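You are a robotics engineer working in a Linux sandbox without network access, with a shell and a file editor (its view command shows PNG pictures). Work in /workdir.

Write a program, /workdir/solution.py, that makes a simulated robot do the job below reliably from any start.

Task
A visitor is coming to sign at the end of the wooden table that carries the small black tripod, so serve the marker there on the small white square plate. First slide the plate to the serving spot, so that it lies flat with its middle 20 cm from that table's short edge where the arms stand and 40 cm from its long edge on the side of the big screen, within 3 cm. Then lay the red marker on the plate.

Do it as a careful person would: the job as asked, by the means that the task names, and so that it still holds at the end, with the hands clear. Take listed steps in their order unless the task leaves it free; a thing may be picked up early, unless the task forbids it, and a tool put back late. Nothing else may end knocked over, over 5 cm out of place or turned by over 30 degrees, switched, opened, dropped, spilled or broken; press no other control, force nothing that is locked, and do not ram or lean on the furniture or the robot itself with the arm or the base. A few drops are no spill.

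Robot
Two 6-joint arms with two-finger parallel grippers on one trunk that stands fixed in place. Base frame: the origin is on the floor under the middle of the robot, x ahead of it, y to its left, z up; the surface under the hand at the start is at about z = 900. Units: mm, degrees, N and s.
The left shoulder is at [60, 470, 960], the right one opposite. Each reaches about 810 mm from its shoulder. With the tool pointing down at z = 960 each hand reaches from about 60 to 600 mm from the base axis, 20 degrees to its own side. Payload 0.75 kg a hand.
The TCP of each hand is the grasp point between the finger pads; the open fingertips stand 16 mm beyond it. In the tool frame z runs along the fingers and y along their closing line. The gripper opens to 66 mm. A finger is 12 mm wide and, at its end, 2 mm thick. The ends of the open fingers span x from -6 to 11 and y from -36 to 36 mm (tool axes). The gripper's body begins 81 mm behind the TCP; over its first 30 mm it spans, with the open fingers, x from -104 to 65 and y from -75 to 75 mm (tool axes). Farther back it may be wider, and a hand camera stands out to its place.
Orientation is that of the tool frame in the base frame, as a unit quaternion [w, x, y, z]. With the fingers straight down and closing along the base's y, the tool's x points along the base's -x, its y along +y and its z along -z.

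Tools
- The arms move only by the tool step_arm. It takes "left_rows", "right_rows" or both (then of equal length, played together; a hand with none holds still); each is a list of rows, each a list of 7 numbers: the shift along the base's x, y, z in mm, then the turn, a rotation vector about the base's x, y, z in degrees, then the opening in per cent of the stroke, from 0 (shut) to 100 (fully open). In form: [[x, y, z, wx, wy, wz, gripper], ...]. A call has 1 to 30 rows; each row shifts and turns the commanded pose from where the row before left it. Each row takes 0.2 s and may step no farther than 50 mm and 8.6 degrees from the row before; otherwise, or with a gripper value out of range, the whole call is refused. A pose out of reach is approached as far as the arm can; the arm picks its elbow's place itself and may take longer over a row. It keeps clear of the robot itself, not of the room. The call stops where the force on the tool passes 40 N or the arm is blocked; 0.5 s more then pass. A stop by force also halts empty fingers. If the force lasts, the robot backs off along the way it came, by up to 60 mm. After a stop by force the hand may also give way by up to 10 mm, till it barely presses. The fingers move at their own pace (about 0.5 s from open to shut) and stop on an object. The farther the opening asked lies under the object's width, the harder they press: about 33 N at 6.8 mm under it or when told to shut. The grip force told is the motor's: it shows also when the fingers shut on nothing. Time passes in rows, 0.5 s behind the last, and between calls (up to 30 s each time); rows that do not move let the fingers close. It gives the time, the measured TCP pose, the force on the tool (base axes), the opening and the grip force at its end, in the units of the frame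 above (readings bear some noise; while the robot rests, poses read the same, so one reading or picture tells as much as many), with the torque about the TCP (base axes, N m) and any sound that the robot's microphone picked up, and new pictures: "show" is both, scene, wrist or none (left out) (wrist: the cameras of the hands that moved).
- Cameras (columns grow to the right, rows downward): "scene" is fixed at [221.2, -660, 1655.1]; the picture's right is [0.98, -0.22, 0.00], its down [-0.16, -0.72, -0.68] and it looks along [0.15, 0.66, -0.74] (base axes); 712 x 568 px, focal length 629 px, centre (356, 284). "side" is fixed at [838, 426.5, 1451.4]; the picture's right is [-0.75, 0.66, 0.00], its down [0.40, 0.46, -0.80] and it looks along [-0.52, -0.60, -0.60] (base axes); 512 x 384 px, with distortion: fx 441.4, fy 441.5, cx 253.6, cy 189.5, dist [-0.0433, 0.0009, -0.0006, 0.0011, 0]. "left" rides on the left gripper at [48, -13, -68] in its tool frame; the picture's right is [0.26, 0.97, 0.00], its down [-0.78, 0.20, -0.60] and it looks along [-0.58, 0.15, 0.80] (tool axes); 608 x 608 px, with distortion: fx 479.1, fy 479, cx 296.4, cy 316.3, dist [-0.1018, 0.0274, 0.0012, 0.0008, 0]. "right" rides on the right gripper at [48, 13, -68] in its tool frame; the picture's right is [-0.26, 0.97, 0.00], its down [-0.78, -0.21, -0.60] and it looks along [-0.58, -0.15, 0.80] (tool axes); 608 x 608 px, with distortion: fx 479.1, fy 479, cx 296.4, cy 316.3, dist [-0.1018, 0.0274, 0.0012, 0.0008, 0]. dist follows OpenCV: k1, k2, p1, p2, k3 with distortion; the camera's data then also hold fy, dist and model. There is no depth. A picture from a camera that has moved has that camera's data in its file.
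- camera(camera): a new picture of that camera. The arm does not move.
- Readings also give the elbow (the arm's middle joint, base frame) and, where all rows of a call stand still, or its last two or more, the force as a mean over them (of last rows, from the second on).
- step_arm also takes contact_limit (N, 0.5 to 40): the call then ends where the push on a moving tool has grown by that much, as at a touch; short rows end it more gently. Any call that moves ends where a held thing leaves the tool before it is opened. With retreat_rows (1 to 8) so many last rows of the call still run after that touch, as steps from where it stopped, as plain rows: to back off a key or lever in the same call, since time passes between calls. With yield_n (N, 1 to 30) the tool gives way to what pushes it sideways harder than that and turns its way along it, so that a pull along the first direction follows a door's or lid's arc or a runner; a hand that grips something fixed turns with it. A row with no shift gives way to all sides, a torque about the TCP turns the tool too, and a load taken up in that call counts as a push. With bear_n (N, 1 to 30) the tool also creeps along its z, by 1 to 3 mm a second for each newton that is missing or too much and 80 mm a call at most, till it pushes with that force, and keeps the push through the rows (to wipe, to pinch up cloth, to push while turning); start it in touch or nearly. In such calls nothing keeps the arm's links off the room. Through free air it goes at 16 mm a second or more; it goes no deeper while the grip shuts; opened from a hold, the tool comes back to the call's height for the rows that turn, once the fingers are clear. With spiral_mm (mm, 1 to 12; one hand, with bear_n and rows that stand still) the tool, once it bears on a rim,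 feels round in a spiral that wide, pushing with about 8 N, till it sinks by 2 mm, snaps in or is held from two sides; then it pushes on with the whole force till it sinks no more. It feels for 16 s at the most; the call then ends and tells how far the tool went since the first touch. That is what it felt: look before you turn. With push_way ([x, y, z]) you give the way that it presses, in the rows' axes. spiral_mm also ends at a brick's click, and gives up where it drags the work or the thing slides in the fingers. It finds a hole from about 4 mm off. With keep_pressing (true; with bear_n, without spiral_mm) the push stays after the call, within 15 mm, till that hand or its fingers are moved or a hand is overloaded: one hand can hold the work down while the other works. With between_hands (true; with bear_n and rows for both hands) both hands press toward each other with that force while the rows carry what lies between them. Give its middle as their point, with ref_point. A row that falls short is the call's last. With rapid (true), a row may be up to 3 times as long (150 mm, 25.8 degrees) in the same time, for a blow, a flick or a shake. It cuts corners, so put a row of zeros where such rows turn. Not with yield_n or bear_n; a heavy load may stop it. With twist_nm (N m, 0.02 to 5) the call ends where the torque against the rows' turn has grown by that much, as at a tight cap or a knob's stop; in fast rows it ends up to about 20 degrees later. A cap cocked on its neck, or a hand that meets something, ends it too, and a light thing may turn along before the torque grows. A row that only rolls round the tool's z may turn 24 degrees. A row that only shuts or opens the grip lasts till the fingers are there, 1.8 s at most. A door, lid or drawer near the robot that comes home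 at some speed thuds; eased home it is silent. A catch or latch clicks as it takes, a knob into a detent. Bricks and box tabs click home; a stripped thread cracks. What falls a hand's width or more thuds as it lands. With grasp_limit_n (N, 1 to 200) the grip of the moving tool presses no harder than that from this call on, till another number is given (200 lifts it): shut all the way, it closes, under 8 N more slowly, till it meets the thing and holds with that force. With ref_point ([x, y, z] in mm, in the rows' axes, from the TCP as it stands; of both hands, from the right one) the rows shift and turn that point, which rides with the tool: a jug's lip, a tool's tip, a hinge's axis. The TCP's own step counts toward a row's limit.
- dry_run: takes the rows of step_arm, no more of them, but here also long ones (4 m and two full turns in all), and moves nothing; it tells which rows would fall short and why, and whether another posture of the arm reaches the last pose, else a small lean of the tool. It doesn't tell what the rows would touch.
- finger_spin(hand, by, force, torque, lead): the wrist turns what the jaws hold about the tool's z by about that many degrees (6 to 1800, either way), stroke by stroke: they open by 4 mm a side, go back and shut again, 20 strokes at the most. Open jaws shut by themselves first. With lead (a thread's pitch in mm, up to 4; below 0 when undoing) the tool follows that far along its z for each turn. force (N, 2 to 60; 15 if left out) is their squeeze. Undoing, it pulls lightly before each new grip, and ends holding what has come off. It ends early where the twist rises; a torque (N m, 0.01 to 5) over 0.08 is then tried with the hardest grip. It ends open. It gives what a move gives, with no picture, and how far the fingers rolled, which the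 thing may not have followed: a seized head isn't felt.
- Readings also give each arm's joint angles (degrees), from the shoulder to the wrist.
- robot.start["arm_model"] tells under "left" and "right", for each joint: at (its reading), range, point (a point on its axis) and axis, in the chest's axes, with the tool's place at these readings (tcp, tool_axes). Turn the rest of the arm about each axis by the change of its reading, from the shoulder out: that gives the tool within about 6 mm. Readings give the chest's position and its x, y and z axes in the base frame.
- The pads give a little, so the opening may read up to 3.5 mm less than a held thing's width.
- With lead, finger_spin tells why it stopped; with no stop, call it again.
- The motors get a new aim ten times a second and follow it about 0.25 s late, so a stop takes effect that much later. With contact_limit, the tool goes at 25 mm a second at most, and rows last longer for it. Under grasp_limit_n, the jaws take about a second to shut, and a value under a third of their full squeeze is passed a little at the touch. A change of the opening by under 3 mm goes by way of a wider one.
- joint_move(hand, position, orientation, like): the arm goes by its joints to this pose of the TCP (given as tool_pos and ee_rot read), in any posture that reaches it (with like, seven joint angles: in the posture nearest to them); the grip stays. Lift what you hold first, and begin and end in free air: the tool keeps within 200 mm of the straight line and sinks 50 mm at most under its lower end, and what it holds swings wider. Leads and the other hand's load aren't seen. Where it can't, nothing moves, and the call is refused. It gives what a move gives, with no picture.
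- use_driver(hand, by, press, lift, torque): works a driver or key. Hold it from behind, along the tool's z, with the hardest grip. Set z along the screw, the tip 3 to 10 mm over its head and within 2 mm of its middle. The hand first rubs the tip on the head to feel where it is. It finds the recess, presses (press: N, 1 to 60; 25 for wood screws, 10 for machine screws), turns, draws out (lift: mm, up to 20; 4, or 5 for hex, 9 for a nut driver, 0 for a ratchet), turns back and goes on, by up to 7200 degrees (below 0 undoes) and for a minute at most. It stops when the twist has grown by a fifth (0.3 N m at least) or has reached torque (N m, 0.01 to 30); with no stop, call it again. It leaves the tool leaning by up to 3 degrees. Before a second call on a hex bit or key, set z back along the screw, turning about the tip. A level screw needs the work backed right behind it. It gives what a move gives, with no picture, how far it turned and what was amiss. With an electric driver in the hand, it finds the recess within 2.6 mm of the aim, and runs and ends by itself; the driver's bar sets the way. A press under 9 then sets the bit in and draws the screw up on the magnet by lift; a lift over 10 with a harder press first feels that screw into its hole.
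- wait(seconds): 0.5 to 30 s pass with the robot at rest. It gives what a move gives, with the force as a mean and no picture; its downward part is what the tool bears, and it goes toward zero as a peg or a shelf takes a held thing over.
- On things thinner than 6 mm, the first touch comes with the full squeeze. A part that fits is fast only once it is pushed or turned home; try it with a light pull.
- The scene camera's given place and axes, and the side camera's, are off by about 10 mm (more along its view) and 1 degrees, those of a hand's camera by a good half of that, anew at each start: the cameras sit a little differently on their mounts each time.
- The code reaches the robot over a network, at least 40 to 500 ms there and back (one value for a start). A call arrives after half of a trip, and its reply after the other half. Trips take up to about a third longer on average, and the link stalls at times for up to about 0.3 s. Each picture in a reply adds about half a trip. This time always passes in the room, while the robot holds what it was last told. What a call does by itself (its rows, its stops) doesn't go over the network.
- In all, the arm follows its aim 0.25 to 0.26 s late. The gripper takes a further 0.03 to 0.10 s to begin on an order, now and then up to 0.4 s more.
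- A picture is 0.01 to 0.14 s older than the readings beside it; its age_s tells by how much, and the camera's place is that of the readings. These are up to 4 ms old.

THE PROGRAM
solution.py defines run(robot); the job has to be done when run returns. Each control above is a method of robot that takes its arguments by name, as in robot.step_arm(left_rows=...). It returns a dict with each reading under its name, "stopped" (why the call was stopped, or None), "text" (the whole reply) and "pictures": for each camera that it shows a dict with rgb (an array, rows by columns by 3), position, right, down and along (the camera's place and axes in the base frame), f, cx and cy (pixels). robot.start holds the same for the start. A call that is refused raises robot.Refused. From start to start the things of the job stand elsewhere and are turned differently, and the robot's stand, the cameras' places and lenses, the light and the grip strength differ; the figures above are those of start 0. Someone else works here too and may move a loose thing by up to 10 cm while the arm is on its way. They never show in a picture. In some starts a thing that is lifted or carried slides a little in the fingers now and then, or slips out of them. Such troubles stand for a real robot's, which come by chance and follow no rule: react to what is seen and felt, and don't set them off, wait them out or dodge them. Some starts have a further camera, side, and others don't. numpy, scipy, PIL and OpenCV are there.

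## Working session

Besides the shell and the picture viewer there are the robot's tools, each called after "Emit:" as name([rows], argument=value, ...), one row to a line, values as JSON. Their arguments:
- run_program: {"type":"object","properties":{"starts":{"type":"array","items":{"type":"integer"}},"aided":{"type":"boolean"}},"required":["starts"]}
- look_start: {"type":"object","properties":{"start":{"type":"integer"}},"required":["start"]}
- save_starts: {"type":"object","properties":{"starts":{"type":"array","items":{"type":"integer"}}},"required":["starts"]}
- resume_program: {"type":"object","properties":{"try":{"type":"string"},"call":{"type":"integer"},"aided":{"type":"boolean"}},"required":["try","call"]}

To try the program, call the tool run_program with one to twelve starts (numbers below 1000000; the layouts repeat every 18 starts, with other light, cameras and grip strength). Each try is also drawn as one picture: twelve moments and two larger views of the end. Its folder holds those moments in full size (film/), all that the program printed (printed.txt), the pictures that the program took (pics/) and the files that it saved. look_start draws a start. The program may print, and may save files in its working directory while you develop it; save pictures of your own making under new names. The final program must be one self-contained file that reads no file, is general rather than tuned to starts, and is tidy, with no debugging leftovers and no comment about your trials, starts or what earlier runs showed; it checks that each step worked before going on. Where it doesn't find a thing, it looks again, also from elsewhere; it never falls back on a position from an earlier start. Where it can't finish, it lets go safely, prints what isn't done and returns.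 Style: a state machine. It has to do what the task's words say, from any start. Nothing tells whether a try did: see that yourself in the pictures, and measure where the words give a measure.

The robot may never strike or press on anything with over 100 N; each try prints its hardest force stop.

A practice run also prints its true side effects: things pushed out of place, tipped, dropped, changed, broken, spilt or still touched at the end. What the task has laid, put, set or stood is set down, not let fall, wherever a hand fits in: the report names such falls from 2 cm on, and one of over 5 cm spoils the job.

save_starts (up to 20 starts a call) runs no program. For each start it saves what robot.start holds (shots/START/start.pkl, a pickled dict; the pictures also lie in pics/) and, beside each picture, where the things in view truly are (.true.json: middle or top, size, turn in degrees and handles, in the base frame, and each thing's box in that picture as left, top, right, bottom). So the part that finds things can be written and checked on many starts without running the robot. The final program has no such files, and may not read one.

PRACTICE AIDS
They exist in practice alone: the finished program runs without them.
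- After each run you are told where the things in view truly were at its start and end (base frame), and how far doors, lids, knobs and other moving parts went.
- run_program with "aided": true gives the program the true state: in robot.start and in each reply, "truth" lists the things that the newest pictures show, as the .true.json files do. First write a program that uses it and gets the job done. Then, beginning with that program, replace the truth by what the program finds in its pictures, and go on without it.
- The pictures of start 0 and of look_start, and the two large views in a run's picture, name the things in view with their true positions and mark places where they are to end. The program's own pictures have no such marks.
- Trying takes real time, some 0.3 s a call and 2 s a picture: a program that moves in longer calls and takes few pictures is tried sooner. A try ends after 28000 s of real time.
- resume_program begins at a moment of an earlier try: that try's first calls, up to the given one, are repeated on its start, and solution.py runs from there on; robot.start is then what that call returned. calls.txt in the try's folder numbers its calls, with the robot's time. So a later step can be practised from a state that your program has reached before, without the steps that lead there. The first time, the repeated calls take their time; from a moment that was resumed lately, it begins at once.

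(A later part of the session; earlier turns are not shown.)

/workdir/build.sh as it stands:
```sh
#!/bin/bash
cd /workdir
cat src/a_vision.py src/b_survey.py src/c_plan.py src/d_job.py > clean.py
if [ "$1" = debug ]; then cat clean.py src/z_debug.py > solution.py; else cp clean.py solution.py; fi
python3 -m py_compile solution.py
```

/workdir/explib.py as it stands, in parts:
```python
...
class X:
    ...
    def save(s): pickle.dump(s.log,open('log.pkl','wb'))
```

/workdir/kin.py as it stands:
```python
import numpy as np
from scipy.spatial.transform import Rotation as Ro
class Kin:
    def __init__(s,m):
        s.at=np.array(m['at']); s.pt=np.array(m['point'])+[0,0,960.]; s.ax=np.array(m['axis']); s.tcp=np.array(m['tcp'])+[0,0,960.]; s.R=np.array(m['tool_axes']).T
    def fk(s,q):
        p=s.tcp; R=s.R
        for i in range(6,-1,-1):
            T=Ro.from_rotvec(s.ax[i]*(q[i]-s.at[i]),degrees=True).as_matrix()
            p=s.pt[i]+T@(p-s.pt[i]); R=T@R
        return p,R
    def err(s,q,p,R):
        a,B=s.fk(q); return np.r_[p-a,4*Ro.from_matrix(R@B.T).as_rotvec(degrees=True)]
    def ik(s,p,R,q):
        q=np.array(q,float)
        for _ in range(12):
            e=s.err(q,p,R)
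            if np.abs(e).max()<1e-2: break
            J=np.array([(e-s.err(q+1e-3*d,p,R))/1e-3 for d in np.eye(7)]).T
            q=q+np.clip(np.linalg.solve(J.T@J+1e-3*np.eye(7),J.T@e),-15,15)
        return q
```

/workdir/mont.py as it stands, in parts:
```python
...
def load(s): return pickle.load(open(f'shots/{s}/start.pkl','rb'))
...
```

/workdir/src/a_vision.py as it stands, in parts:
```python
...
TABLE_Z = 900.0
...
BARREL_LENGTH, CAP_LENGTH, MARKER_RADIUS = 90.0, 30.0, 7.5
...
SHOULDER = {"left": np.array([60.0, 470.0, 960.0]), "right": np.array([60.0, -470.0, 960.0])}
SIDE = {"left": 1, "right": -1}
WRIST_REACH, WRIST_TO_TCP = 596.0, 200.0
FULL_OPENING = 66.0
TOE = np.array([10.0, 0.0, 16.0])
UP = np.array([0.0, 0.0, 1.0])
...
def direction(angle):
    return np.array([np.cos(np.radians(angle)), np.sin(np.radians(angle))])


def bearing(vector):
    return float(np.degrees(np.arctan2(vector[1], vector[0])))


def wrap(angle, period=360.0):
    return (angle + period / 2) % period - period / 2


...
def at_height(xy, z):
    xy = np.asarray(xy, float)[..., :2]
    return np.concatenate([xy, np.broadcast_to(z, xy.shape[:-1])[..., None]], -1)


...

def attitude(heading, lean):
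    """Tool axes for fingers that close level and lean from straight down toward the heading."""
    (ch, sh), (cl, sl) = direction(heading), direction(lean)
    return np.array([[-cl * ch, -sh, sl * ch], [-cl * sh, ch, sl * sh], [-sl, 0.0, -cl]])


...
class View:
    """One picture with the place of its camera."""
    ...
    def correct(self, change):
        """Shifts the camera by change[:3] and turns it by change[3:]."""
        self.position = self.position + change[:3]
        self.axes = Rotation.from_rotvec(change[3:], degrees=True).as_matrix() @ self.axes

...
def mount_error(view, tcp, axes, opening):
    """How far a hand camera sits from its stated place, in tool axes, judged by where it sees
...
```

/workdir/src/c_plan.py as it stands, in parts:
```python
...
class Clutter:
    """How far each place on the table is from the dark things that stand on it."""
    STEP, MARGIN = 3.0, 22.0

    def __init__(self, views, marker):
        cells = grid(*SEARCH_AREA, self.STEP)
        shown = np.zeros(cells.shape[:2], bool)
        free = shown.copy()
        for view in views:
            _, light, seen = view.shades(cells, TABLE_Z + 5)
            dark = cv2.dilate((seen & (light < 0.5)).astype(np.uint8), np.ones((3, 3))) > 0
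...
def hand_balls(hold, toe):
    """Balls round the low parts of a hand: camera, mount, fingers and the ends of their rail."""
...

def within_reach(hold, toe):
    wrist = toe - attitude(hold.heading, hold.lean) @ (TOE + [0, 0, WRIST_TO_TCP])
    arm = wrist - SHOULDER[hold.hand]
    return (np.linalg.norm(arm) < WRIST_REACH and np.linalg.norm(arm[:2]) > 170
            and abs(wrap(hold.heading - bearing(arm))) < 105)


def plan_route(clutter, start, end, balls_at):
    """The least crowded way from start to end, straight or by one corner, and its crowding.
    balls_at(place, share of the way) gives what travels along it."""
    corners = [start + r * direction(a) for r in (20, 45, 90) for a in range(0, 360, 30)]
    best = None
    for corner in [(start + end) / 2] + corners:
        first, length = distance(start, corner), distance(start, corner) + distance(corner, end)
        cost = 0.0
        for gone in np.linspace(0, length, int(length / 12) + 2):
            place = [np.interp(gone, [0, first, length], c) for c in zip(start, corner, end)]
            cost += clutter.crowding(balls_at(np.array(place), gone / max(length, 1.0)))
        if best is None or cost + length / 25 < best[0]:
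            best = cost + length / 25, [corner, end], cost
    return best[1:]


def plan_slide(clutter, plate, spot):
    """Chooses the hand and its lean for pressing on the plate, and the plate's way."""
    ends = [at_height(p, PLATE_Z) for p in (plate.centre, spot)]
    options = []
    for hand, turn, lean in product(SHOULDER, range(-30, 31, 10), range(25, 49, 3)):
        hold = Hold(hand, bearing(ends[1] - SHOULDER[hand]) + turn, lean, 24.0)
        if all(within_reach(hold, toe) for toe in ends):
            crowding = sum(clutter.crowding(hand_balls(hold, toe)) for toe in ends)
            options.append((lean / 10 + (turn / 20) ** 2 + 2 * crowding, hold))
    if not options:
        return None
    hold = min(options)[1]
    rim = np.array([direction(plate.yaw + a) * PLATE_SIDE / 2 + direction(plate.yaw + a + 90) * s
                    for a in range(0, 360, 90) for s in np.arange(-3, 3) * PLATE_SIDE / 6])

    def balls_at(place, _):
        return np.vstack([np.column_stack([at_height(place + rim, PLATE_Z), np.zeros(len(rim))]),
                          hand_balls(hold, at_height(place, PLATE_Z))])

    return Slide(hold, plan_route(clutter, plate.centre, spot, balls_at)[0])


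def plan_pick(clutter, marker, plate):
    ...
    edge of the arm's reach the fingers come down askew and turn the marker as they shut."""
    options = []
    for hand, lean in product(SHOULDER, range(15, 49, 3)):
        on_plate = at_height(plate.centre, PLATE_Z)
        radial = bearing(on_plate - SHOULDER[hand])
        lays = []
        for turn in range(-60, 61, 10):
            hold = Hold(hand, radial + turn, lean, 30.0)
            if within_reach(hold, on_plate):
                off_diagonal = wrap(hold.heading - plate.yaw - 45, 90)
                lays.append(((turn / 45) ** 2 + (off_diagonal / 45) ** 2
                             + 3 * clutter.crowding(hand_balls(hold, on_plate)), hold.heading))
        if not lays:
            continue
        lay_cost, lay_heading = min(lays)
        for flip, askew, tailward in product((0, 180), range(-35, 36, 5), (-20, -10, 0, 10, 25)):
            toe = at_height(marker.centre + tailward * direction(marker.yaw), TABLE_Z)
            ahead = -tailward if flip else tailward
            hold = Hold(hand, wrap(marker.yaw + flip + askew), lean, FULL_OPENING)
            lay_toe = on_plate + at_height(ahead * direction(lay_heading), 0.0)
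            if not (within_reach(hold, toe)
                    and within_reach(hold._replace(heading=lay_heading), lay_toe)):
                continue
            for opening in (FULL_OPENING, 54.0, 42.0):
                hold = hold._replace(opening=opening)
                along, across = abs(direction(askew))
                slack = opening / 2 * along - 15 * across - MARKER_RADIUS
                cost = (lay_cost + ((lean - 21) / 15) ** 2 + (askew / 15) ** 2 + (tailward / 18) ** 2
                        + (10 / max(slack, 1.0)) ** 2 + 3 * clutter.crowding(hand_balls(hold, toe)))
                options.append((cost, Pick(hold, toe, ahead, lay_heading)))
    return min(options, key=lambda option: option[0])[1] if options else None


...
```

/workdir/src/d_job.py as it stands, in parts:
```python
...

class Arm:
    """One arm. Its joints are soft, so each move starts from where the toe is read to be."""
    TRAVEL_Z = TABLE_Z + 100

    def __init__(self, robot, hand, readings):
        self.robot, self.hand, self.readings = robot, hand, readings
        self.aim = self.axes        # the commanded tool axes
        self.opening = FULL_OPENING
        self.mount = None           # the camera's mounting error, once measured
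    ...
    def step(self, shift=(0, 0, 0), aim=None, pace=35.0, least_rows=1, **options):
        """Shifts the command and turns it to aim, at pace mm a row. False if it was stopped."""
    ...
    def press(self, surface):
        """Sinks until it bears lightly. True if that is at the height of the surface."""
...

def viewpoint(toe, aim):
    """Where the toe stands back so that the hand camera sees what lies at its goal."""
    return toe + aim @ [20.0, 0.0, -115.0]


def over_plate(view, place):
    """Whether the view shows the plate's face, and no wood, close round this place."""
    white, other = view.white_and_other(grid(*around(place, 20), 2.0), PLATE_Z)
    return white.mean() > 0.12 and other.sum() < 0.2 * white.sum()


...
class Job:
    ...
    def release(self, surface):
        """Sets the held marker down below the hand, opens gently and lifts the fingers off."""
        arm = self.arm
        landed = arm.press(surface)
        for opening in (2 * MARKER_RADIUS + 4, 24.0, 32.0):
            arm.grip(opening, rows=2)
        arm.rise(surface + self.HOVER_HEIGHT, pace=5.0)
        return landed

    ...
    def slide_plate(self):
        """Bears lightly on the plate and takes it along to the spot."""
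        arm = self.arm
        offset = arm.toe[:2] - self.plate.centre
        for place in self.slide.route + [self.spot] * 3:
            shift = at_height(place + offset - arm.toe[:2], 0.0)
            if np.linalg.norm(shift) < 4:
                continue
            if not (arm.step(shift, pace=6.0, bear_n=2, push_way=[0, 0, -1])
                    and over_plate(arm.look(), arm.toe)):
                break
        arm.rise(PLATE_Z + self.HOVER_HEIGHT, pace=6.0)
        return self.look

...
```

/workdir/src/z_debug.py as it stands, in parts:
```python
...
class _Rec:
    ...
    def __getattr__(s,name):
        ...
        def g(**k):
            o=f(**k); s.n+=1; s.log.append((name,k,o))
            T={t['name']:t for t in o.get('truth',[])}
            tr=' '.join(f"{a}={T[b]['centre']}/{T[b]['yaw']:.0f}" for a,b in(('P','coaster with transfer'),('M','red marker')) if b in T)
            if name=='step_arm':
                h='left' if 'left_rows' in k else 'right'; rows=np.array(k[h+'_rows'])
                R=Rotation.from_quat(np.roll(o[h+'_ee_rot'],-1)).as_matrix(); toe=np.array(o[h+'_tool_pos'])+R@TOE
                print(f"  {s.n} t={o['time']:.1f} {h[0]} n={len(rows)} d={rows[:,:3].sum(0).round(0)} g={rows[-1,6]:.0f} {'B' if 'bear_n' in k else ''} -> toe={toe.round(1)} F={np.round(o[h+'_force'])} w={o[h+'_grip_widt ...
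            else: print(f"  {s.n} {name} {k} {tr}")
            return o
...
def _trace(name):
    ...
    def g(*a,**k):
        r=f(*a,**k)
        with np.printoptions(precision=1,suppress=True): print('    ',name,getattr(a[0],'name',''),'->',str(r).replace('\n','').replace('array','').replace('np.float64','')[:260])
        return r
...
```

View /workdir/pics/t.png

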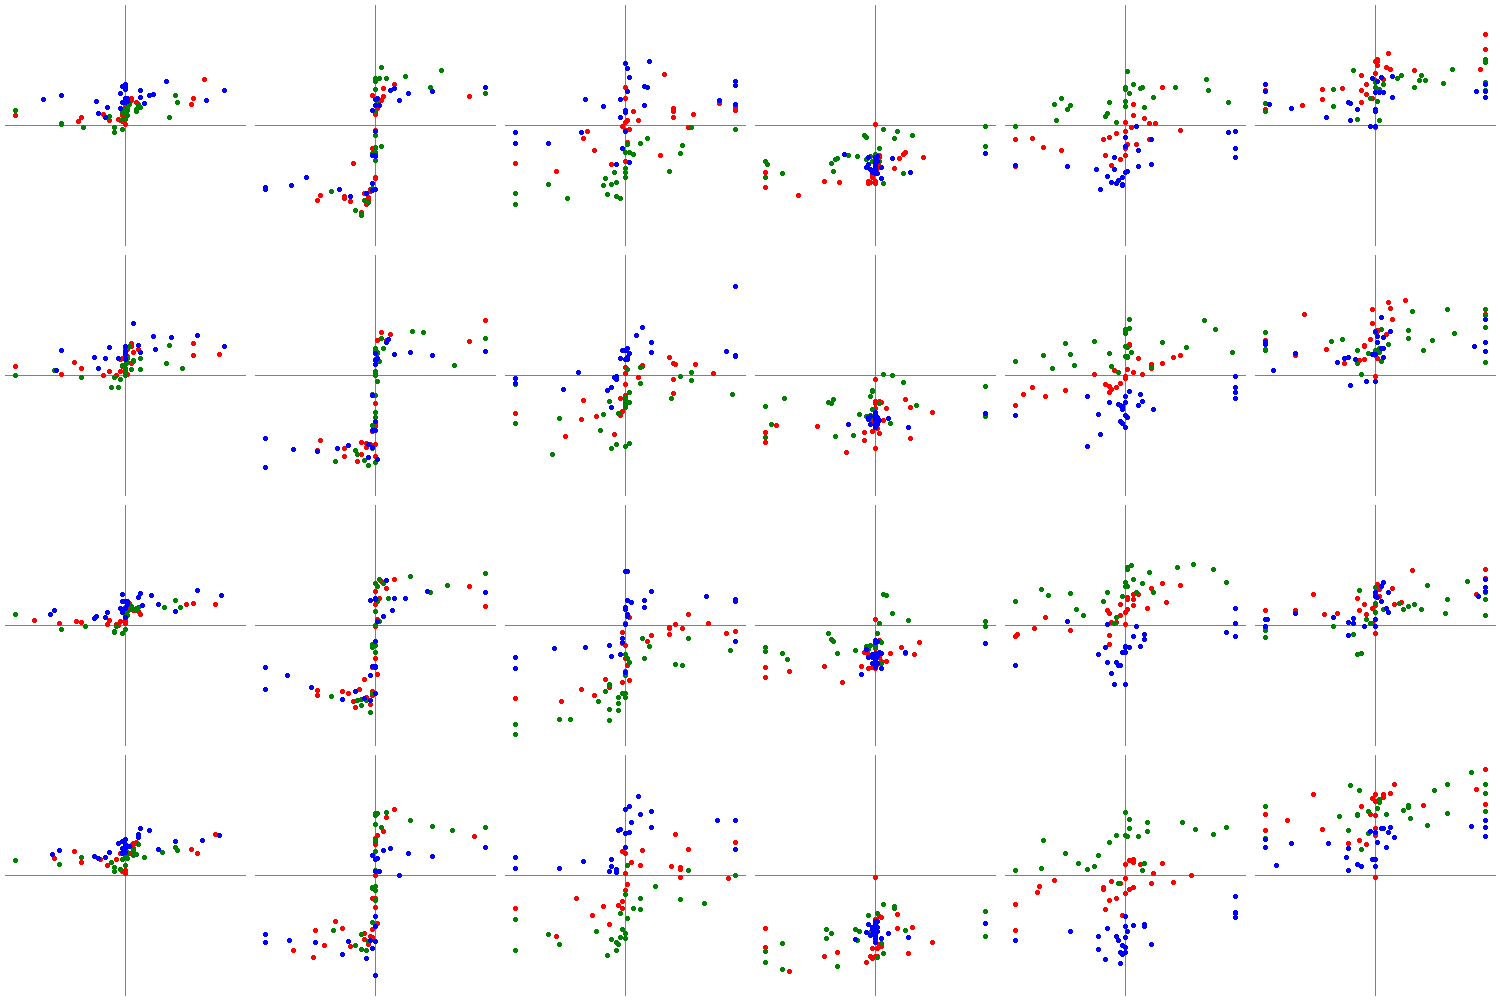

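```bash
cd /workdir && cat > fr2.py <<'E'
import pickle,numpy as np,sys
from kin import *
from PIL import Image,ImageDraw
im=Image.new('RGB',(1500,1000),'white'); d=ImageDraw.Draw(im)
row=0
def jac(K,q):
    p,R=K.fk(q); J=[]
    for dd in np.eye(7):
        a,B=K.fk(q+1e-3*dd); J.append(np.r_[(a-p)/1000,Ro.from_matrix(B@R.T).as_rotvec()]/np.radians(1e-3))
    return np.array(J)
for run in ('009_start0','009_start20'):
    L=pickle.load(open(f'runs/{run}/log.pkl','rb'))
    for h in('left','right'):
        K=Kin(L[0][0]['arm_model'][h]); Q=[];C=[];T=[]
        R0=L[0][2][h]; Rn=np.diag([-1.,1,-1])
        for o,P,R,pace in L:
            q=np.array(o[h+'_joint angles']); Q.append(q)
            C.append(K.ik(P[h],R[h]@R0.T@Rn,q))
            T.append(jac(K,q)@np.r_[o[h+'_force'],o[h+'_ft_torque']])
        Q=np.array(Q);C=np.array(C);T=np.array(T); E=C-Q; dq=np.diff(Q,axis=0,prepend=Q[:1])
        print(run,h)
        for c,j in enumerate((0,1,3,4,5,6)):
            up=E[dq[:,j]>0.35,j]; dn=E[dq[:,j]<-0.35,j]
            A=np.c_[T[:,j],np.ones(len(T))]; co=np.linalg.lstsq(A,E[:,j],rcond=None)[0]
            print('  j',j,'up %.2f±%.2f  dn %.2f±%.2f'%(up.mean(),up.std(),dn.mean(),dn.std()),'| fit',co.round(3),'res %.2f of %.2f'%((A@co-E[:,j]).std(),E[:,j].std()),'| tau up %.2f±%.2f dn %.2f±%.2f'%(T[dq[:,j]>0.35,j].mean(),T[dq[:,j]>0.35,j].std(),T[dq[:,j]<-0.35,j].mean(),T[dq[:,j]<-0.35,j].std()))
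E
python3 fr2.py
```

```text
009_start0 left
  j 0 up 0.35±0.16  dn 0.01±0.15 | fit [-0.072  0.199] res 0.19 of 0.20 | tau up -0.24±0.90 dn 0.28±0.82
  j 1 up 0.47±0.15  dn -1.68±0.25 | fit [-0.122 -0.577] res 0.91 of 0.93 | tau up 0.99±0.65 dn 0.45±1.07
  j 3 up 0.65±0.45  dn -0.26±0.48 | fit [-0.106  0.269] res 0.49 of 0.64 | tau up -4.10±0.92 dn 4.36±0.85
  j 4 up -0.38±0.28  dn -0.79±0.29 | fit [ 0.004 -0.542] res 0.30 of 0.30 | tau up 0.20±0.30 dn -0.04±0.36
  j 5 up -0.58±0.37  dn -1.06±0.38 | fit [ 0.039 -0.833] res 0.46 of 0.47 | tau up 1.40±1.82 dn -1.59±2.08
  j 6 up 1.02±0.35  dn 0.42±0.29 | fit [1.244 0.689] res 0.44 of 0.44 | tau up 0.00±0.04 dn 0.01±0.03
009_start0 right
  j 0 up 0.33±0.18  dn -0.05±0.15 | fit [-0.08   0.143] res 0.21 of 0.22 | tau up -0.51±0.83 dn 0.31±0.80
  j 1 up 0.36±0.22  dn -1.79±0.16 | fit [-0.184 -0.668] res 0.90 of 0.94 | tau up 0.63±0.97 dn 0.62±1.12
  j 3 up 0.70±0.39  dn -0.17±0.40 | fit [-0.107  0.244] res 0.38 of 0.55 | tau up -4.11±0.87 dn 4.08±1.19
  j 4 up -0.44±0.24  dn -0.90±0.22 | fit [ 0.167 -0.593] res 0.29 of 0.29 | tau up 0.15±0.29 dn -0.09±0.35
  j 5 up -0.56±0.31  dn -0.91±0.38 | fit [ 0.058 -0.699] res 0.41 of 0.43 | tau up 1.11±1.98 dn -1.91±1.79
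  j 6 up 0.94±0.38  dn 0.34±0.34 | fit [1.341 0.626] res 0.44 of 0.44 | tau up 0.01±0.04 dn 0.00±0.04
009_start20 left
  j 0 up 0.24±0.11  dn -0.12±0.08 | fit [-0.042  0.076] res 0.17 of 0.18 | tau up -0.37±0.97 dn 0.32±0.96
  j 1 up 0.46±0.20  dn -1.57±0.20 | fit [-0.034 -0.594] res 0.91 of 0.91 | tau up 0.57±1.45 dn 0.07±1.23
  j 3 up 0.28±0.33  dn -0.90±0.42 | fit [-0.124 -0.227] res 0.42 of 0.68 | tau up -4.61±1.24 dn 5.04±0.63
  j 4 up 0.09±0.23  dn -0.41±0.20 | fit [ 0.097 -0.2  ] res 0.27 of 0.28 | tau up 0.12±0.36 dn -0.06±0.36
  j 5 up -0.08±0.31  dn -0.61±0.34 | fit [ 0.075 -0.341] res 0.40 of 0.44 | tau up 1.51±2.14 dn -1.71±2.15
  j 6 up 0.53±0.21  dn -0.06±0.23 | fit [0.564 0.239] res 0.35 of 0.35 | tau up 0.02±0.05 dn 0.01±0.05
009_start20 right
  j 0 up 0.38±0.12  dn 0.07±0.07 | fit [-0.025  0.228] res 0.17 of 0.17 | tau up -0.27±0.87 dn 0.22±0.96
  j 1 up 0.54±0.30  dn -1.56±0.19 | fit [-0.108 -0.529] res 0.94 of 0.96 | tau up 1.00±0.69 dn 0.51±1.22
  j 3 up 0.71±0.52  dn -0.22±0.52 | fit [-0.117  0.295] res 0.54 of 0.70 | tau up -4.23±0.99 dn 4.22±1.00
  j 4 up -0.65±0.29  dn -1.11±0.32 | fit [ 0.087 -0.781] res 0.36 of 0.36 | tau up 0.12±0.25 dn 0.01±0.34
  j 5 up -0.61±0.47  dn -1.02±0.48 | fit [ 0.077 -0.853] res 0.55 of 0.58 | tau up 1.00±1.98 dn -1.92±2.03
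  j 6 up 1.18±0.41  dn 0.60±0.47 | fit [2.519 0.864] res 0.51 of 0.52 | tau up 0.02±0.06 dn -0.01±0.04
```

```bash
cd /workdir && python3 - <<'E'
from PIL import Image
import glob
fs=['start0/pics/000_side.png']+sorted(glob.glob('shots/7/pics/*side.png'))+sorted(glob.glob('shots/11/pics/*side.png'))+sorted(glob.glob('runs/008_start0/pics/*side.png'))[1:2]
print(fs)
im=Image.new('RGB',(1024,768))
for i,f in enumerate(fs): im.paste(Image.open(f).resize((512,384)),(i%2*512,i//2*384))
im.save('pics/t.png')
E
```

```text
['start0/pics/000_side.png', 'shots/7/pics/000_side.png', 'shots/11/pics/000_side.png', 'runs/008_start0/pics/002_side.png']
```

View /workdir/pics/t.png

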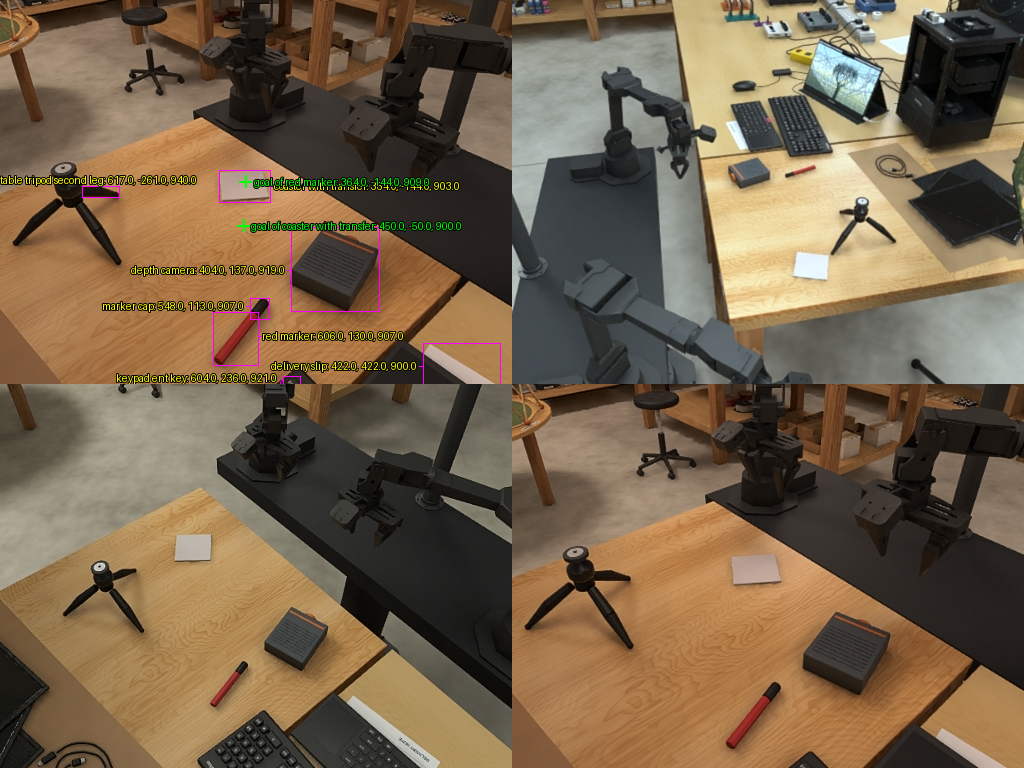

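```bash
cd /workdir && cat > sh.py <<'E'
import pickle,sys,numpy as np
from PIL import Image,ImageDraw
run=sys.argv[1]; L=pickle.load(open(f'runs/{run}/log.pkl','rb'))
idx=[int(a) for a in sys.argv[2:]]; cols=min(4,len(idx)); S=360 if cols>2 else 560
im=Image.new('RGB',(cols*S,S*((len(idx)+cols-1)//cols))); d=ImageDraw.Draw(im)
for k,i in enumerate(idx):
    p=list(L[i][2]['pictures'].values())[0]; a=Image.fromarray(np.array(p['rgb'],np.uint8)); a.thumbnail((S,S))
    im.paste(a,(k%cols*S,k//cols*S)); d.text((k%cols*S+3,k//cols*S+3),str(i),fill='cyan')
im.save('pics/t.png')
E
python3 sh.py 008_start0 12 14 19 23 35 37 46 66; python3 - <<'E'
import pickle
L=pickle.load(open('/workdir/runs/008_start0/log.pkl','rb'))
for i in (15,42,67): print([l for l in L[i][2]['text'].split('\n') if not l.startswith(('right_','left_','chest'))])
print(L[66][2].keys())
E
```

```text
['time: 21.9', "right joints allow a turn about the tool's z of: [180.0, -170.0]"]
['time: 56.2', 'left hand out of reach, approached as far as the arm can: row 6 (row 6: joint 3 at its end (1 is at the shoulder); short by 0.0 mm and 0.0 degrees)', "left joints allow a turn about the tool's z of: [110.0, -10.0]"]
['time: 88.5', "left joints allow a turn about the tool's z of: [160.0, -180.0]", 'heard: pop']
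dict_keys(['stopped', 'text', 'taken', 'truth', 'pictures'])
```

View /workdir/pics/t.png

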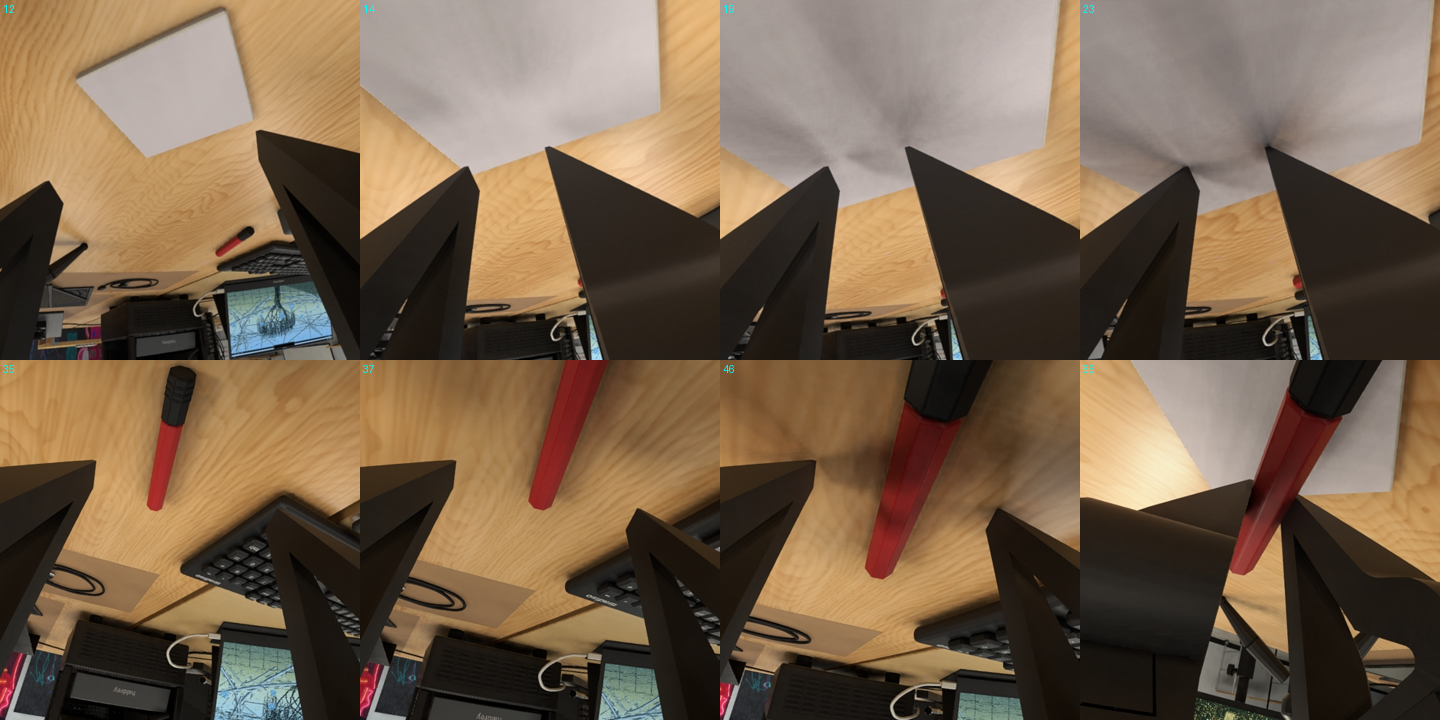

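```bash
cd /workdir && python3 - <<'E'
import pickle,glob,numpy as np
for f in sorted(glob.glob('runs/*/log.pkl')):
    L=pickle.load(open(f,'rb'))
    for i,e in enumerate(L):
        o=e[2] if isinstance(e[0],str) else e[0]
        if not isinstance(o,dict): continue
        for l in o.get('text','').split('\n'):
            if 'heard' in l: print(f,i,l)
L=pickle.load(open('runs/008_start0/log.pkl','rb'))
for i in (1,46,66,81):
    T={t['name']:t for t in L[i][2]['truth']}
    print(i,T['red marker'],T['marker cap'])
print([k for k in L[67][2] if not k.startswith(('left','right'))])
E
python3 sh.py 008_start0 83 81
```

```text
runs/008_start0/log.pkl 67 heard: pop
1 {'name': 'red marker', 'centre': [606.0, 130.0, 907.0], 'size': [15.0, 15.0, 90.0], 'yaw': -74.0, 'tilt': 90, 'foot_top_z': [897.0, 917.0]} {'name': 'marker cap', 'centre': [548.0, 113.0, 907.0], 'size': [16.0, 16.0, 30.0], 'yaw': -74.0, 'tilt': 90, 'foot_top_z': [897.0, 918.0]}
46 {'name': 'red marker', 'centre': [606.0, 130.0, 907.0], 'size': [15.0, 15.0, 90.0], 'yaw': -74.0, 'tilt': 90, 'foot_top_z': [897.0, 917.0]} {'name': 'marker cap', 'centre': [548.0, 113.0, 907.0], 'size': [16.0, 16.0, 30.0], 'yaw': -74.0, 'tilt': 90, 'foot_top_z': [897.0, 918.0]}
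66 {'name': 'red marker', 'centre': [455.0, -64.0, 944.0], 'size': [15.0, 15.0, 90.0], 'yaw': -153.0, 'tilt': 92, 'foot_top_z': [933.0, 956.0]} {'name': 'marker cap', 'centre': [427.0, -10.0, 942.0], 'size': [16.0, 16.0, 30.0], 'yaw': -153.0, 'tilt': 92, 'foot_top_z': [931.0, 954.0]}
81 {'name': 'red marker', 'centre': [455.0, -66.0, 913.0], 'size': [15.0, 15.0, 90.0], 'yaw': -152.0, 'tilt': 90, 'foot_top_z': [903.0, 923.0]} {'name': 'marker cap', 'centre': [426.0, -11.0, 913.0], 'size': [16.0, 16.0, 30.0], 'yaw': -152.0, 'tilt': 90, 'foot_top_z': [903.0, 924.0]}
['stopped', 'text', 'time', 'chest position', 'chest axes', 'heard', 'truth', 'pictures']
```

View /workdir/pics/t.png

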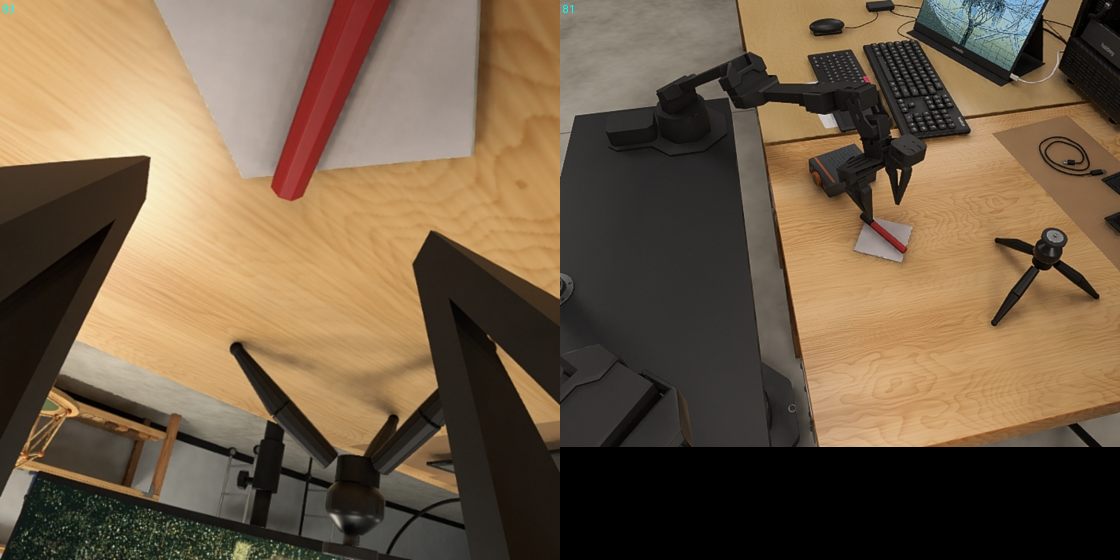

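```bash
cd /workdir && python3 - <<'E'
p='src/d_job.py'
s=open(p).read()
i=s.index('class Arm:'); j=s.index('def viewpoint')
new='''class Linkage:
    """The joints of one arm."""

    def __init__(self, model, chest):
        self.zero, self.hinges = np.array(model["at"], float), np.array(model["axis"], float)
        self.points, self.tcp = np.add(chest, model["point"]), np.add(chest, model["tcp"])
        self.axes = np.array(model["tool_axes"], float).T

    def pose(self, angles):
        """The TCP and the tool's axes at these joint angles."""
        turns = turned(self.hinges * (angles - self.zero)[:, None])
        tcp, axes = self.tcp, self.axes
        for point, turn in zip(self.points[::-1], turns[::-1]):
            tcp, axes = point + turn @ (tcp - point), turn @ axes
        return tcp, axes

    def angles(self, toe, aim, near):
        """The joint angles, close to the given ones, that put the toe there."""

        def miss(angles):
            tcp, axes = self.pose(angles)
            return np.r_[tcp + axes @ TOE - toe, 200 * (axes - aim).ravel(), 0.01 * (angles - near)]

        return least_squares(miss, near, method="lm").x


class Arm:
    """One arm. Its joints are soft, so each move starts from where the toe is read to be."""
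    TRAVEL_Z = TABLE_Z + 100
    # How far friction makes each joint trail its command, either way.
    SLACK = np.array([0.15, 0.95, 0.0, 0.4, 0.18, 0.2, 0.22])

    def __init__(self, robot, hand, readings):
        self.robot, self.hand, self.readings = robot, hand, readings
        self.linkage = Linkage(robot.start["arm_model"][hand], robot.start["chest position"])
        self.lead = np.zeros(7)     # by how much the command is ahead of each joint
        self.aim = self.axes        # the tool axes that are wanted
        self.opening = FULL_OPENING
        self.mount = None           # the camera's mounting error, once measured

    @property
    def tcp(self):
        return np.array(self.readings[self.hand + "_tool_pos"], float)

    @property
    def axes(self):
        return Rotation.from_quat(np.roll(self.readings[self.hand + "_ee_rot"], -1)).as_matrix()

    @property
    def toe(self):
        return self.tcp + self.axes @ TOE

    @property
    def angles(self):
        return np.array(self.readings[self.hand + "_joint angles"], float)

    @property
    def width(self):
        return float(self.readings[self.hand + "_grip_width"])

    def send(self, steps, **options):
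        """Plays steps (shift and turn) at the present opening. False if the arm was stopped."""
        rows = [[*map(float, step), 100 * self.opening / FULL_OPENING] for step in steps]
        for first in range(0, len(rows), 30):
            reply = self.robot.step_arm(**{self.hand + "_rows": rows[first:first + 30]}, **options)
            self.readings.update(reply)
            if reply["stopped"]:
                print(f"The {self.hand} arm was stopped: {reply['stopped']}")
                self.lead = np.zeros(7)
                return False
        return True

    def glide(self, toe, pace):
        """Goes straight toward a place at pace mm a row, turning to the aim. Each joint's slack
        is taken up just before that joint has to move."""
        start, axes = self.toe, self.axes
        turn = turn_between(axes, self.aim)
        count = int(max(np.linalg.norm(toe - start) / pace, np.linalg.norm(turn) / 5)) + 1
        way = [self.linkage.angles(start, axes, self.angles)] * 3
        for share in np.arange(1, count + 1) / count:
            aim = turned(share * turn) @ axes
            place = nearest_reached(self.hand, start + share * (toe - start), aim)
            way.append(self.linkage.angles(place, aim, way[-1]))
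        poses = [self.linkage.pose(way[0] + self.lead)]
        wanted, passed = self.lead, way[0]
        for angles, coming in zip(way[1:], way[3:] + way[-1:] * 2):
            moves = abs(coming - passed) > 0.1
            wanted = np.where(moves, np.sign(coming - passed) * self.SLACK, wanted)
            passed = np.where(moves, coming, passed)
            self.lead = self.lead + np.clip(wanted - self.lead, -self.SLACK, self.SLACK)
            poses.append(self.linkage.pose(angles + self.lead))
        return self.send([np.r_[b[0] - a[0], turn_between(a[1], b[1])]
                          for a, b in zip(poses, poses[1:])])

    def move(self, toe, aim=None, pace=30.0, within=5.0):
        """Brings the toe to a place, or as near as the arm reaches. True if it got there."""
        self.aim = self.aim if aim is None else aim
        toe = nearest_reached(self.hand, toe, self.aim)
        for _ in range(3):
            if not self.glide(toe, pace):
                return False
            if np.linalg.norm(toe - self.toe) < within:
                break
        return np.linalg.norm(toe - self.toe) < within + 10

    def rise(self, z, pace=10.0):
        """Goes straight up, unless the toe is that high already."""
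        return self.toe[2] > z - 10 or self.move(at_height(self.toe, z), pace=pace, within=10.0)

    def travel(self, toe, aim):
        """Goes to a place by way of a height that clears the low things on the table."""
        return (self.rise(self.TRAVEL_Z, 20.0)
                and self.move(at_height(toe, max(toe[2], self.TRAVEL_Z)), aim, within=20.0))

    def bear(self, shift=(0.0, 0.0), rows=8):
        """Bears down lightly, and goes sideways meanwhile."""
        before = self.angles
        if not self.send([np.r_[shift, np.zeros(4)] / rows] * rows, bear_n=2, push_way=[0, 0, -1]):
            return False
        moved = self.angles - before
        self.lead = np.where(abs(moved) > 0.15, np.sign(moved) * self.SLACK, self.lead)
        return True

    def touch(self, surface):
        """Sinks until it bears lightly. True if that is at the height of the surface."""
        if not self.move(at_height(self.toe, surface + 10), pace=6.0, within=7.0):
            return False
        for _ in range(8):
            before = self.toe[2]
            if not self.bear():
                return False
            if before - self.toe[2] < 1.0 or self.toe[2] < surface - 15:
                break
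        return abs(self.toe[2] - surface) < 15

    def grip(self, opening, rows=1, **options):
        self.opening = opening
        return self.send(np.zeros((rows, 6)), **options)

    def holds_marker(self):
        return self.opening < MARKER_RADIUS and 8 < self.width < 2 * MARKER_RADIUS + 7

    def look(self):
        reply = self.robot.camera(camera=self.hand)
        view = View(self.hand, reply["pictures"][self.hand])
        if self.mount is None and self.width > 20:
            self.mount = mount_error(view, self.tcp, self.axes, self.width)
        if self.mount is not None:
            view.position = view.position + self.axes @ self.mount
        return view


'''
s=s[:i]+new+s[j:]
s=s.replace('arm.press(','arm.touch(')
s=s.replace('''            shift = at_height(place + offset - arm.toe[:2], 0.0)
            if np.linalg.norm(shift) < 4:
                continue
            if not (arm.step(shift, pace=6.0, bear_n=2, push_way=[0, 0, -1])
                    and over_plate(arm.look(), arm.toe)):
                break
''','''            shift = place + offset - arm.toe[:2]
            length = np.linalg.norm(shift)
            if length > 4 and not (arm.bear(shift, rows=int(length / 6) + 2)
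                                   and over_plate(arm.look(), arm.toe)):
                break
''')
open(p,'w').write(s)

p='src/a_vision.py'
s=open(p).read()
s=s.replace('''def attitude(heading''','''def turned(rotation_vector):
    return Rotation.from_rotvec(rotation_vector, degrees=True).as_matrix()


def turn_between(axes, aim):
    return Rotation.from_matrix(aim @ axes.T).as_rotvec(degrees=True)


def attitude(heading''')
s=s.replace("Rotation.from_rotvec(change[3:], degrees=True).as_matrix() @ self.axes","turned(change[3:]) @ self.axes")
s=s.replace("WRIST_REACH, WRIST_TO_TCP = 596.0, 200.0","WRIST_REACH, WRIST_TO_TCP = 598.0, 200.0   # a little short of the stretched arm")
open(p,'w').write(s)

p='src/c_plan.py'
s=open(p).read()
i=s.index('def within_reach'); j=s.index('def plan_route')
s=s[:i]+'''def shoulder_to_wrist(hand, toe, aim):
    return toe - aim @ (TOE + [0, 0, WRIST_TO_TCP]) - SHOULDER[hand]


def nearest_reached(hand, toe, aim):
    """The place itself, or the nearest at that height that the arm reaches."""
    arm = shoulder_to_wrist(hand, toe, aim)
    excess = np.linalg.norm(arm[:2]) - np.sqrt(WRIST_REACH ** 2 - arm[2] ** 2)
    return toe - at_height(max(excess, 0.0) * direction(bearing(arm)), 0.0)


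def strain(hold, toe):
    """How awkward it is to work at a place and just above it: a nearly stretched arm moves
    coarsely. Infinite out of reach."""
    arm = shoulder_to_wrist(hold.hand, toe + 30 * UP, attitude(hold.heading, hold.lean))
    if (np.linalg.norm(arm) > WRIST_REACH or np.linalg.norm(arm[:2]) < 170
            or abs(wrap(hold.heading - bearing(arm))) > 105):
        return np.inf
    return (max(np.linalg.norm(arm) - 550, 0.0) / 20) ** 2


'''+s[j:]
s=s.replace('''        if all(within_reach(hold, toe) for toe in ends):
            crowding = sum(clutter.crowding(hand_balls(hold, toe)) for toe in ends)
            options.append((lean / 10 + (turn / 20) ** 2 + 2 * crowding, hold))
    if not options:
        return None
    hold = min(options)[1]
''','''        cost = sum(strain(hold, toe) + 2 * clutter.crowding(hand_balls(hold, toe)) for toe in ends)
        options.append((cost + lean / 10 + (turn / 20) ** 2, hold))
    cost, hold = min(options)
    if cost == np.inf:
        return None
''')
s=s.replace('''            if within_reach(hold, on_plate):
                off_diagonal = wrap(hold.heading - plate.yaw - 45, 90)
                lays.append(((turn / 45) ** 2 + (off_diagonal / 45) ** 2
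                             + 3 * clutter.crowding(hand_balls(hold, on_plate)), hold.heading))
        if not lays:
            continue
        lay_cost, lay_heading = min(lays)
''','''            off_diagonal = wrap(hold.heading - plate.yaw - 45, 90)
            lays.append(((turn / 45) ** 2 + (off_diagonal / 45) ** 2 + strain(hold, on_plate)
                         + 3 * clutter.crowding(hand_balls(hold, on_plate)), hold.heading))
        lay_cost, lay_heading = min(lays)
''')
s=s.replace('''            lay_toe = on_plate + at_height(ahead * direction(lay_heading), 0.0)
            if not (within_reach(hold, toe)
                    and within_reach(hold._replace(heading=lay_heading), lay_toe)):
                continue
''','''            effort = lay_cost + strain(hold, toe)
            if effort == np.inf:
                continue
''')
s=s.replace("cost = (lay_cost + ((lean - 21)","cost = (effort + ((lean - 21)")
open(p,'w').write(s)
E
./build.sh debug; cat ev4.py
```

```text
import sys,time
from mont import load,truth,mont
from clean import *
ims=[]
for s in map(int,sys.argv[1:]):
    d=load(s);T=truth(s); t0=time.time()
    V=[View(c,p) for c,p in d['pictures'].items()]
    S=[Sighting(v,*((find_edge(v,180),find_edge(v,-90)) if v.name not in SHOULDER else (None,None)),find_plate(v),find_marker(v)) for v in V]
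    spot,ch=solve_survey(S)
    for v in V: v.correct(ch[v.name])
    V.sort(key=lambda v:v.name in SHOULDER)
    p=find_plate(V[0]);m=find_marker(V[0]); C=Clutter(V,m); t1=time.time()
    sl=plan_slide(C,p,spot); t2=time.time(); p2=Plate(spot,p.yaw); pk=plan_pick(C,m,p2); t3=time.time(); ca=plan_carry(C,pk,spot,30)
    print(s,spot.round(),[round(float(x)) if not isinstance(x,str) else x for x in sl.hold],(sl.route[0]-p.centre).round(),'|',[round(float(x)) if not isinstance(x,str) else x for x in pk.hold],pk.ahead,round(pk.lay_heading),C.gaps(hand_balls(pk.hold,pk.toe)).min().round(),round(ca[1],1),'t',np.diff([t0,t1,t2,t3,time.time()]).round(1))
    im=cv2.cvtColor(np.clip(C.room*8,0,255).astype(np.uint8),cv2.COLOR_GRAY2BGR)
    f=lambda q:(int((q[1]+680)/3),int((q[0]-120)/3))
    cv2.polylines(im,[np.array([f(p.centre+67*direction(p.yaw+45+90*i)) for i in range(4)])],True,(255,0,0))
    cv2.polylines(im,[np.array([f(q) for q in [p.centre]+sl.route])],False,(255,0,0))
    cv2.polylines(im,[np.array([f(q) for q in [pk.toe]+ca[0]])],False,(0,0,255))
    cv2.line(im,f(m.centre-60*direction(m.yaw)),f(m.centre+60*direction(m.yaw)),(0,0,255),3)
    for b in hand_balls(pk.hold,pk.toe): cv2.circle(im,f(b),int(b[3]/3),(0,160,0))
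    ims.append(np.ascontiguousarray(im[::-1,::-1]))
cv2.imwrite('pics/t.png',mont(ims,4))
```

```bash
cd /workdir && sed -i 's/pk.ahead,round(pk.lay_heading)/pk.ahead,round(pk.lay_heading),round(strain(pk.hold,pk.toe),1)/' ev4.py && python3 ev4.py 0 1 2 3 5 6 7 8 10 11 16 17 | cut -c1-200
```

```text
0 [448. -57.] ['right', 47, 25, 24] [42. 46.] | ['left', 11, 39, 66] 0 -64 0.9 14.0 0.0 t [3.4 0.1 0.2 0.1]
1 [501.   1.] ['right', 47, 34, 24] [ 31. 125.] | ['left', 11, 42, 66] 0 -47 0.6 13.0 0.0 t [3.2 0.1 0.2 0.1]
2 [448.  47.] ['right', 53, 34, 24] [19. 60.] | ['left', 15, 27, 66] 0 -57 0.0 35.0 0.0 t [3.2 0.1 0.2 0.1]
3 [498.   3.] ['right', 47, 34, 24] [51. 91.] | ['left', 10, 39, 66] 0 -67 1.2 14.0 0.0 t [3.2 0.1 0.2 0.1]
5 [450. -50.] ['right', 47, 25, 24] [-29.  78.] | ['left', 10, 39, 66] 0 -63 0.5 15.0 0.0 t [3.2 0.1 0.2 0.1]
6 [499.  -5.] ['right', 47, 34, 24] [-26. 101.] | ['left', 11, 39, 66] 0 -47 1.4 13.0 0.0 t [3.1 0.1 0.2 0.1]
7 [548.  50.] ['right', 47, 46, 24] [-10.  17.] | ['left', 16, 48, 66] 0 -51 1.3 17.0 0.1 t [3.1 0.1 0.1 0.1]
8 [500.   3.] ['right', 47, 34, 24] [-17.  10.] | ['left', 11, 42, 66] 0 -37 0.5 11.0 0.0 t [3.1 0.1 0.2 0.1]
10 [453.  49.] ['right', 53, 37, 24] [ 25. 130.] | ['left', 16, 27, 66] 0 -67 0.0 32.0 0.0 t [3.1 0.1 0.2 0.1]
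11 [548. -53.] ['right', 41, 34, 24] [ 16. 104.] | ['left', -9, 48, 66] 10 -47 4.6 13.0 0.4 t [3.1 0.1 0.1 0.1]
16 [448.  52.] ['right', 53, 37, 24] [-37.  85.] | ['left', 17, 24, 66] 0 -37 0.0 37.0 0.0 t [3.1 0.1 0.2 0.1]
17 [455.  52.] ['right', 53, 37, 24] [ 21. 143.] | ['left', 15, 24, 66] 0 -47 0.1 36.0 0.0 t [3.2 0.1 0.2 0.1]
```

```bash
cd /workdir && sed -i 's/np.linalg.norm(arm) - 550, 0.0) \/ 20/np.linalg.norm(arm) - 560, 0.0) \/ 25/; s/STEP, MARGIN = 3.0, 22.0/STEP, MARGIN = 3.0, 30.0/' src/c_plan.py && python3 - <<'E'
p='/workdir/src/z_debug.py'
s=open(p).read()
s=s.replace("{'SOUND' if 'sound' in o['text'] else ''}","{o.get('heard') or ''} {'REACH' if 'out of reach' in o['text'] else ''}")
s=s.replace("""        with np.printoptions(precision=1,suppress=True): print(""","""        if name=='mount_error' and r is None: return r
        if name in('find_plate','find_marker') and r is not None: print('    ',name,a[0].name,r.centre.round(1),round(r.yaw)); return r
        with np.printoptions(precision=1,suppress=True): print(""")
open(p,'w').write(s)
E
./build.sh debug;  python3 ev4.py 0 1 2 7 8 11 | cut -c1-200
```

```text
0 [448. -57.] ['right', 47, 25, 24] [42. 46.] | ['left', 16, 36, 66] 0 -64 0.9 22.0 0.0 t [3.2 0.1 0.2 0.1]
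1 [501.   1.] ['right', 47, 31, 24] [ 31. 125.] | ['left', 16, 39, 66] 0 -47 0.7 22.0 0.0 t [3.2 0.1 0.2 0.1]
2 [448.  47.] ['right', 53, 31, 24] [19. 60.] | ['left', 15, 24, 66] 0 -57 0.0 39.0 0.0 t [3.1 0.1 0.2 0.1]
7 [548.  50.] ['right', 47, 46, 24] [-17.  10.] | ['left', 11, 39, 66] 0 -51 1.3 14.0 0.1 t [3.1 0.1 0.1 0.1]
8 [500.   3.] ['right', 47, 31, 24] [-20.   0.] | ['left', 11, 33, 66] 0 -37 1.2 19.0 0.1 t [3.1 0.1 0.2 0.1]
11 [548. -53.] ['right', 41, 31, 24] [ 16. 104.] | ['left', -9, 48, 66] 10 -57 1.7 13.0 1.3 t [3.1 0.1 0.1 0.1]
```

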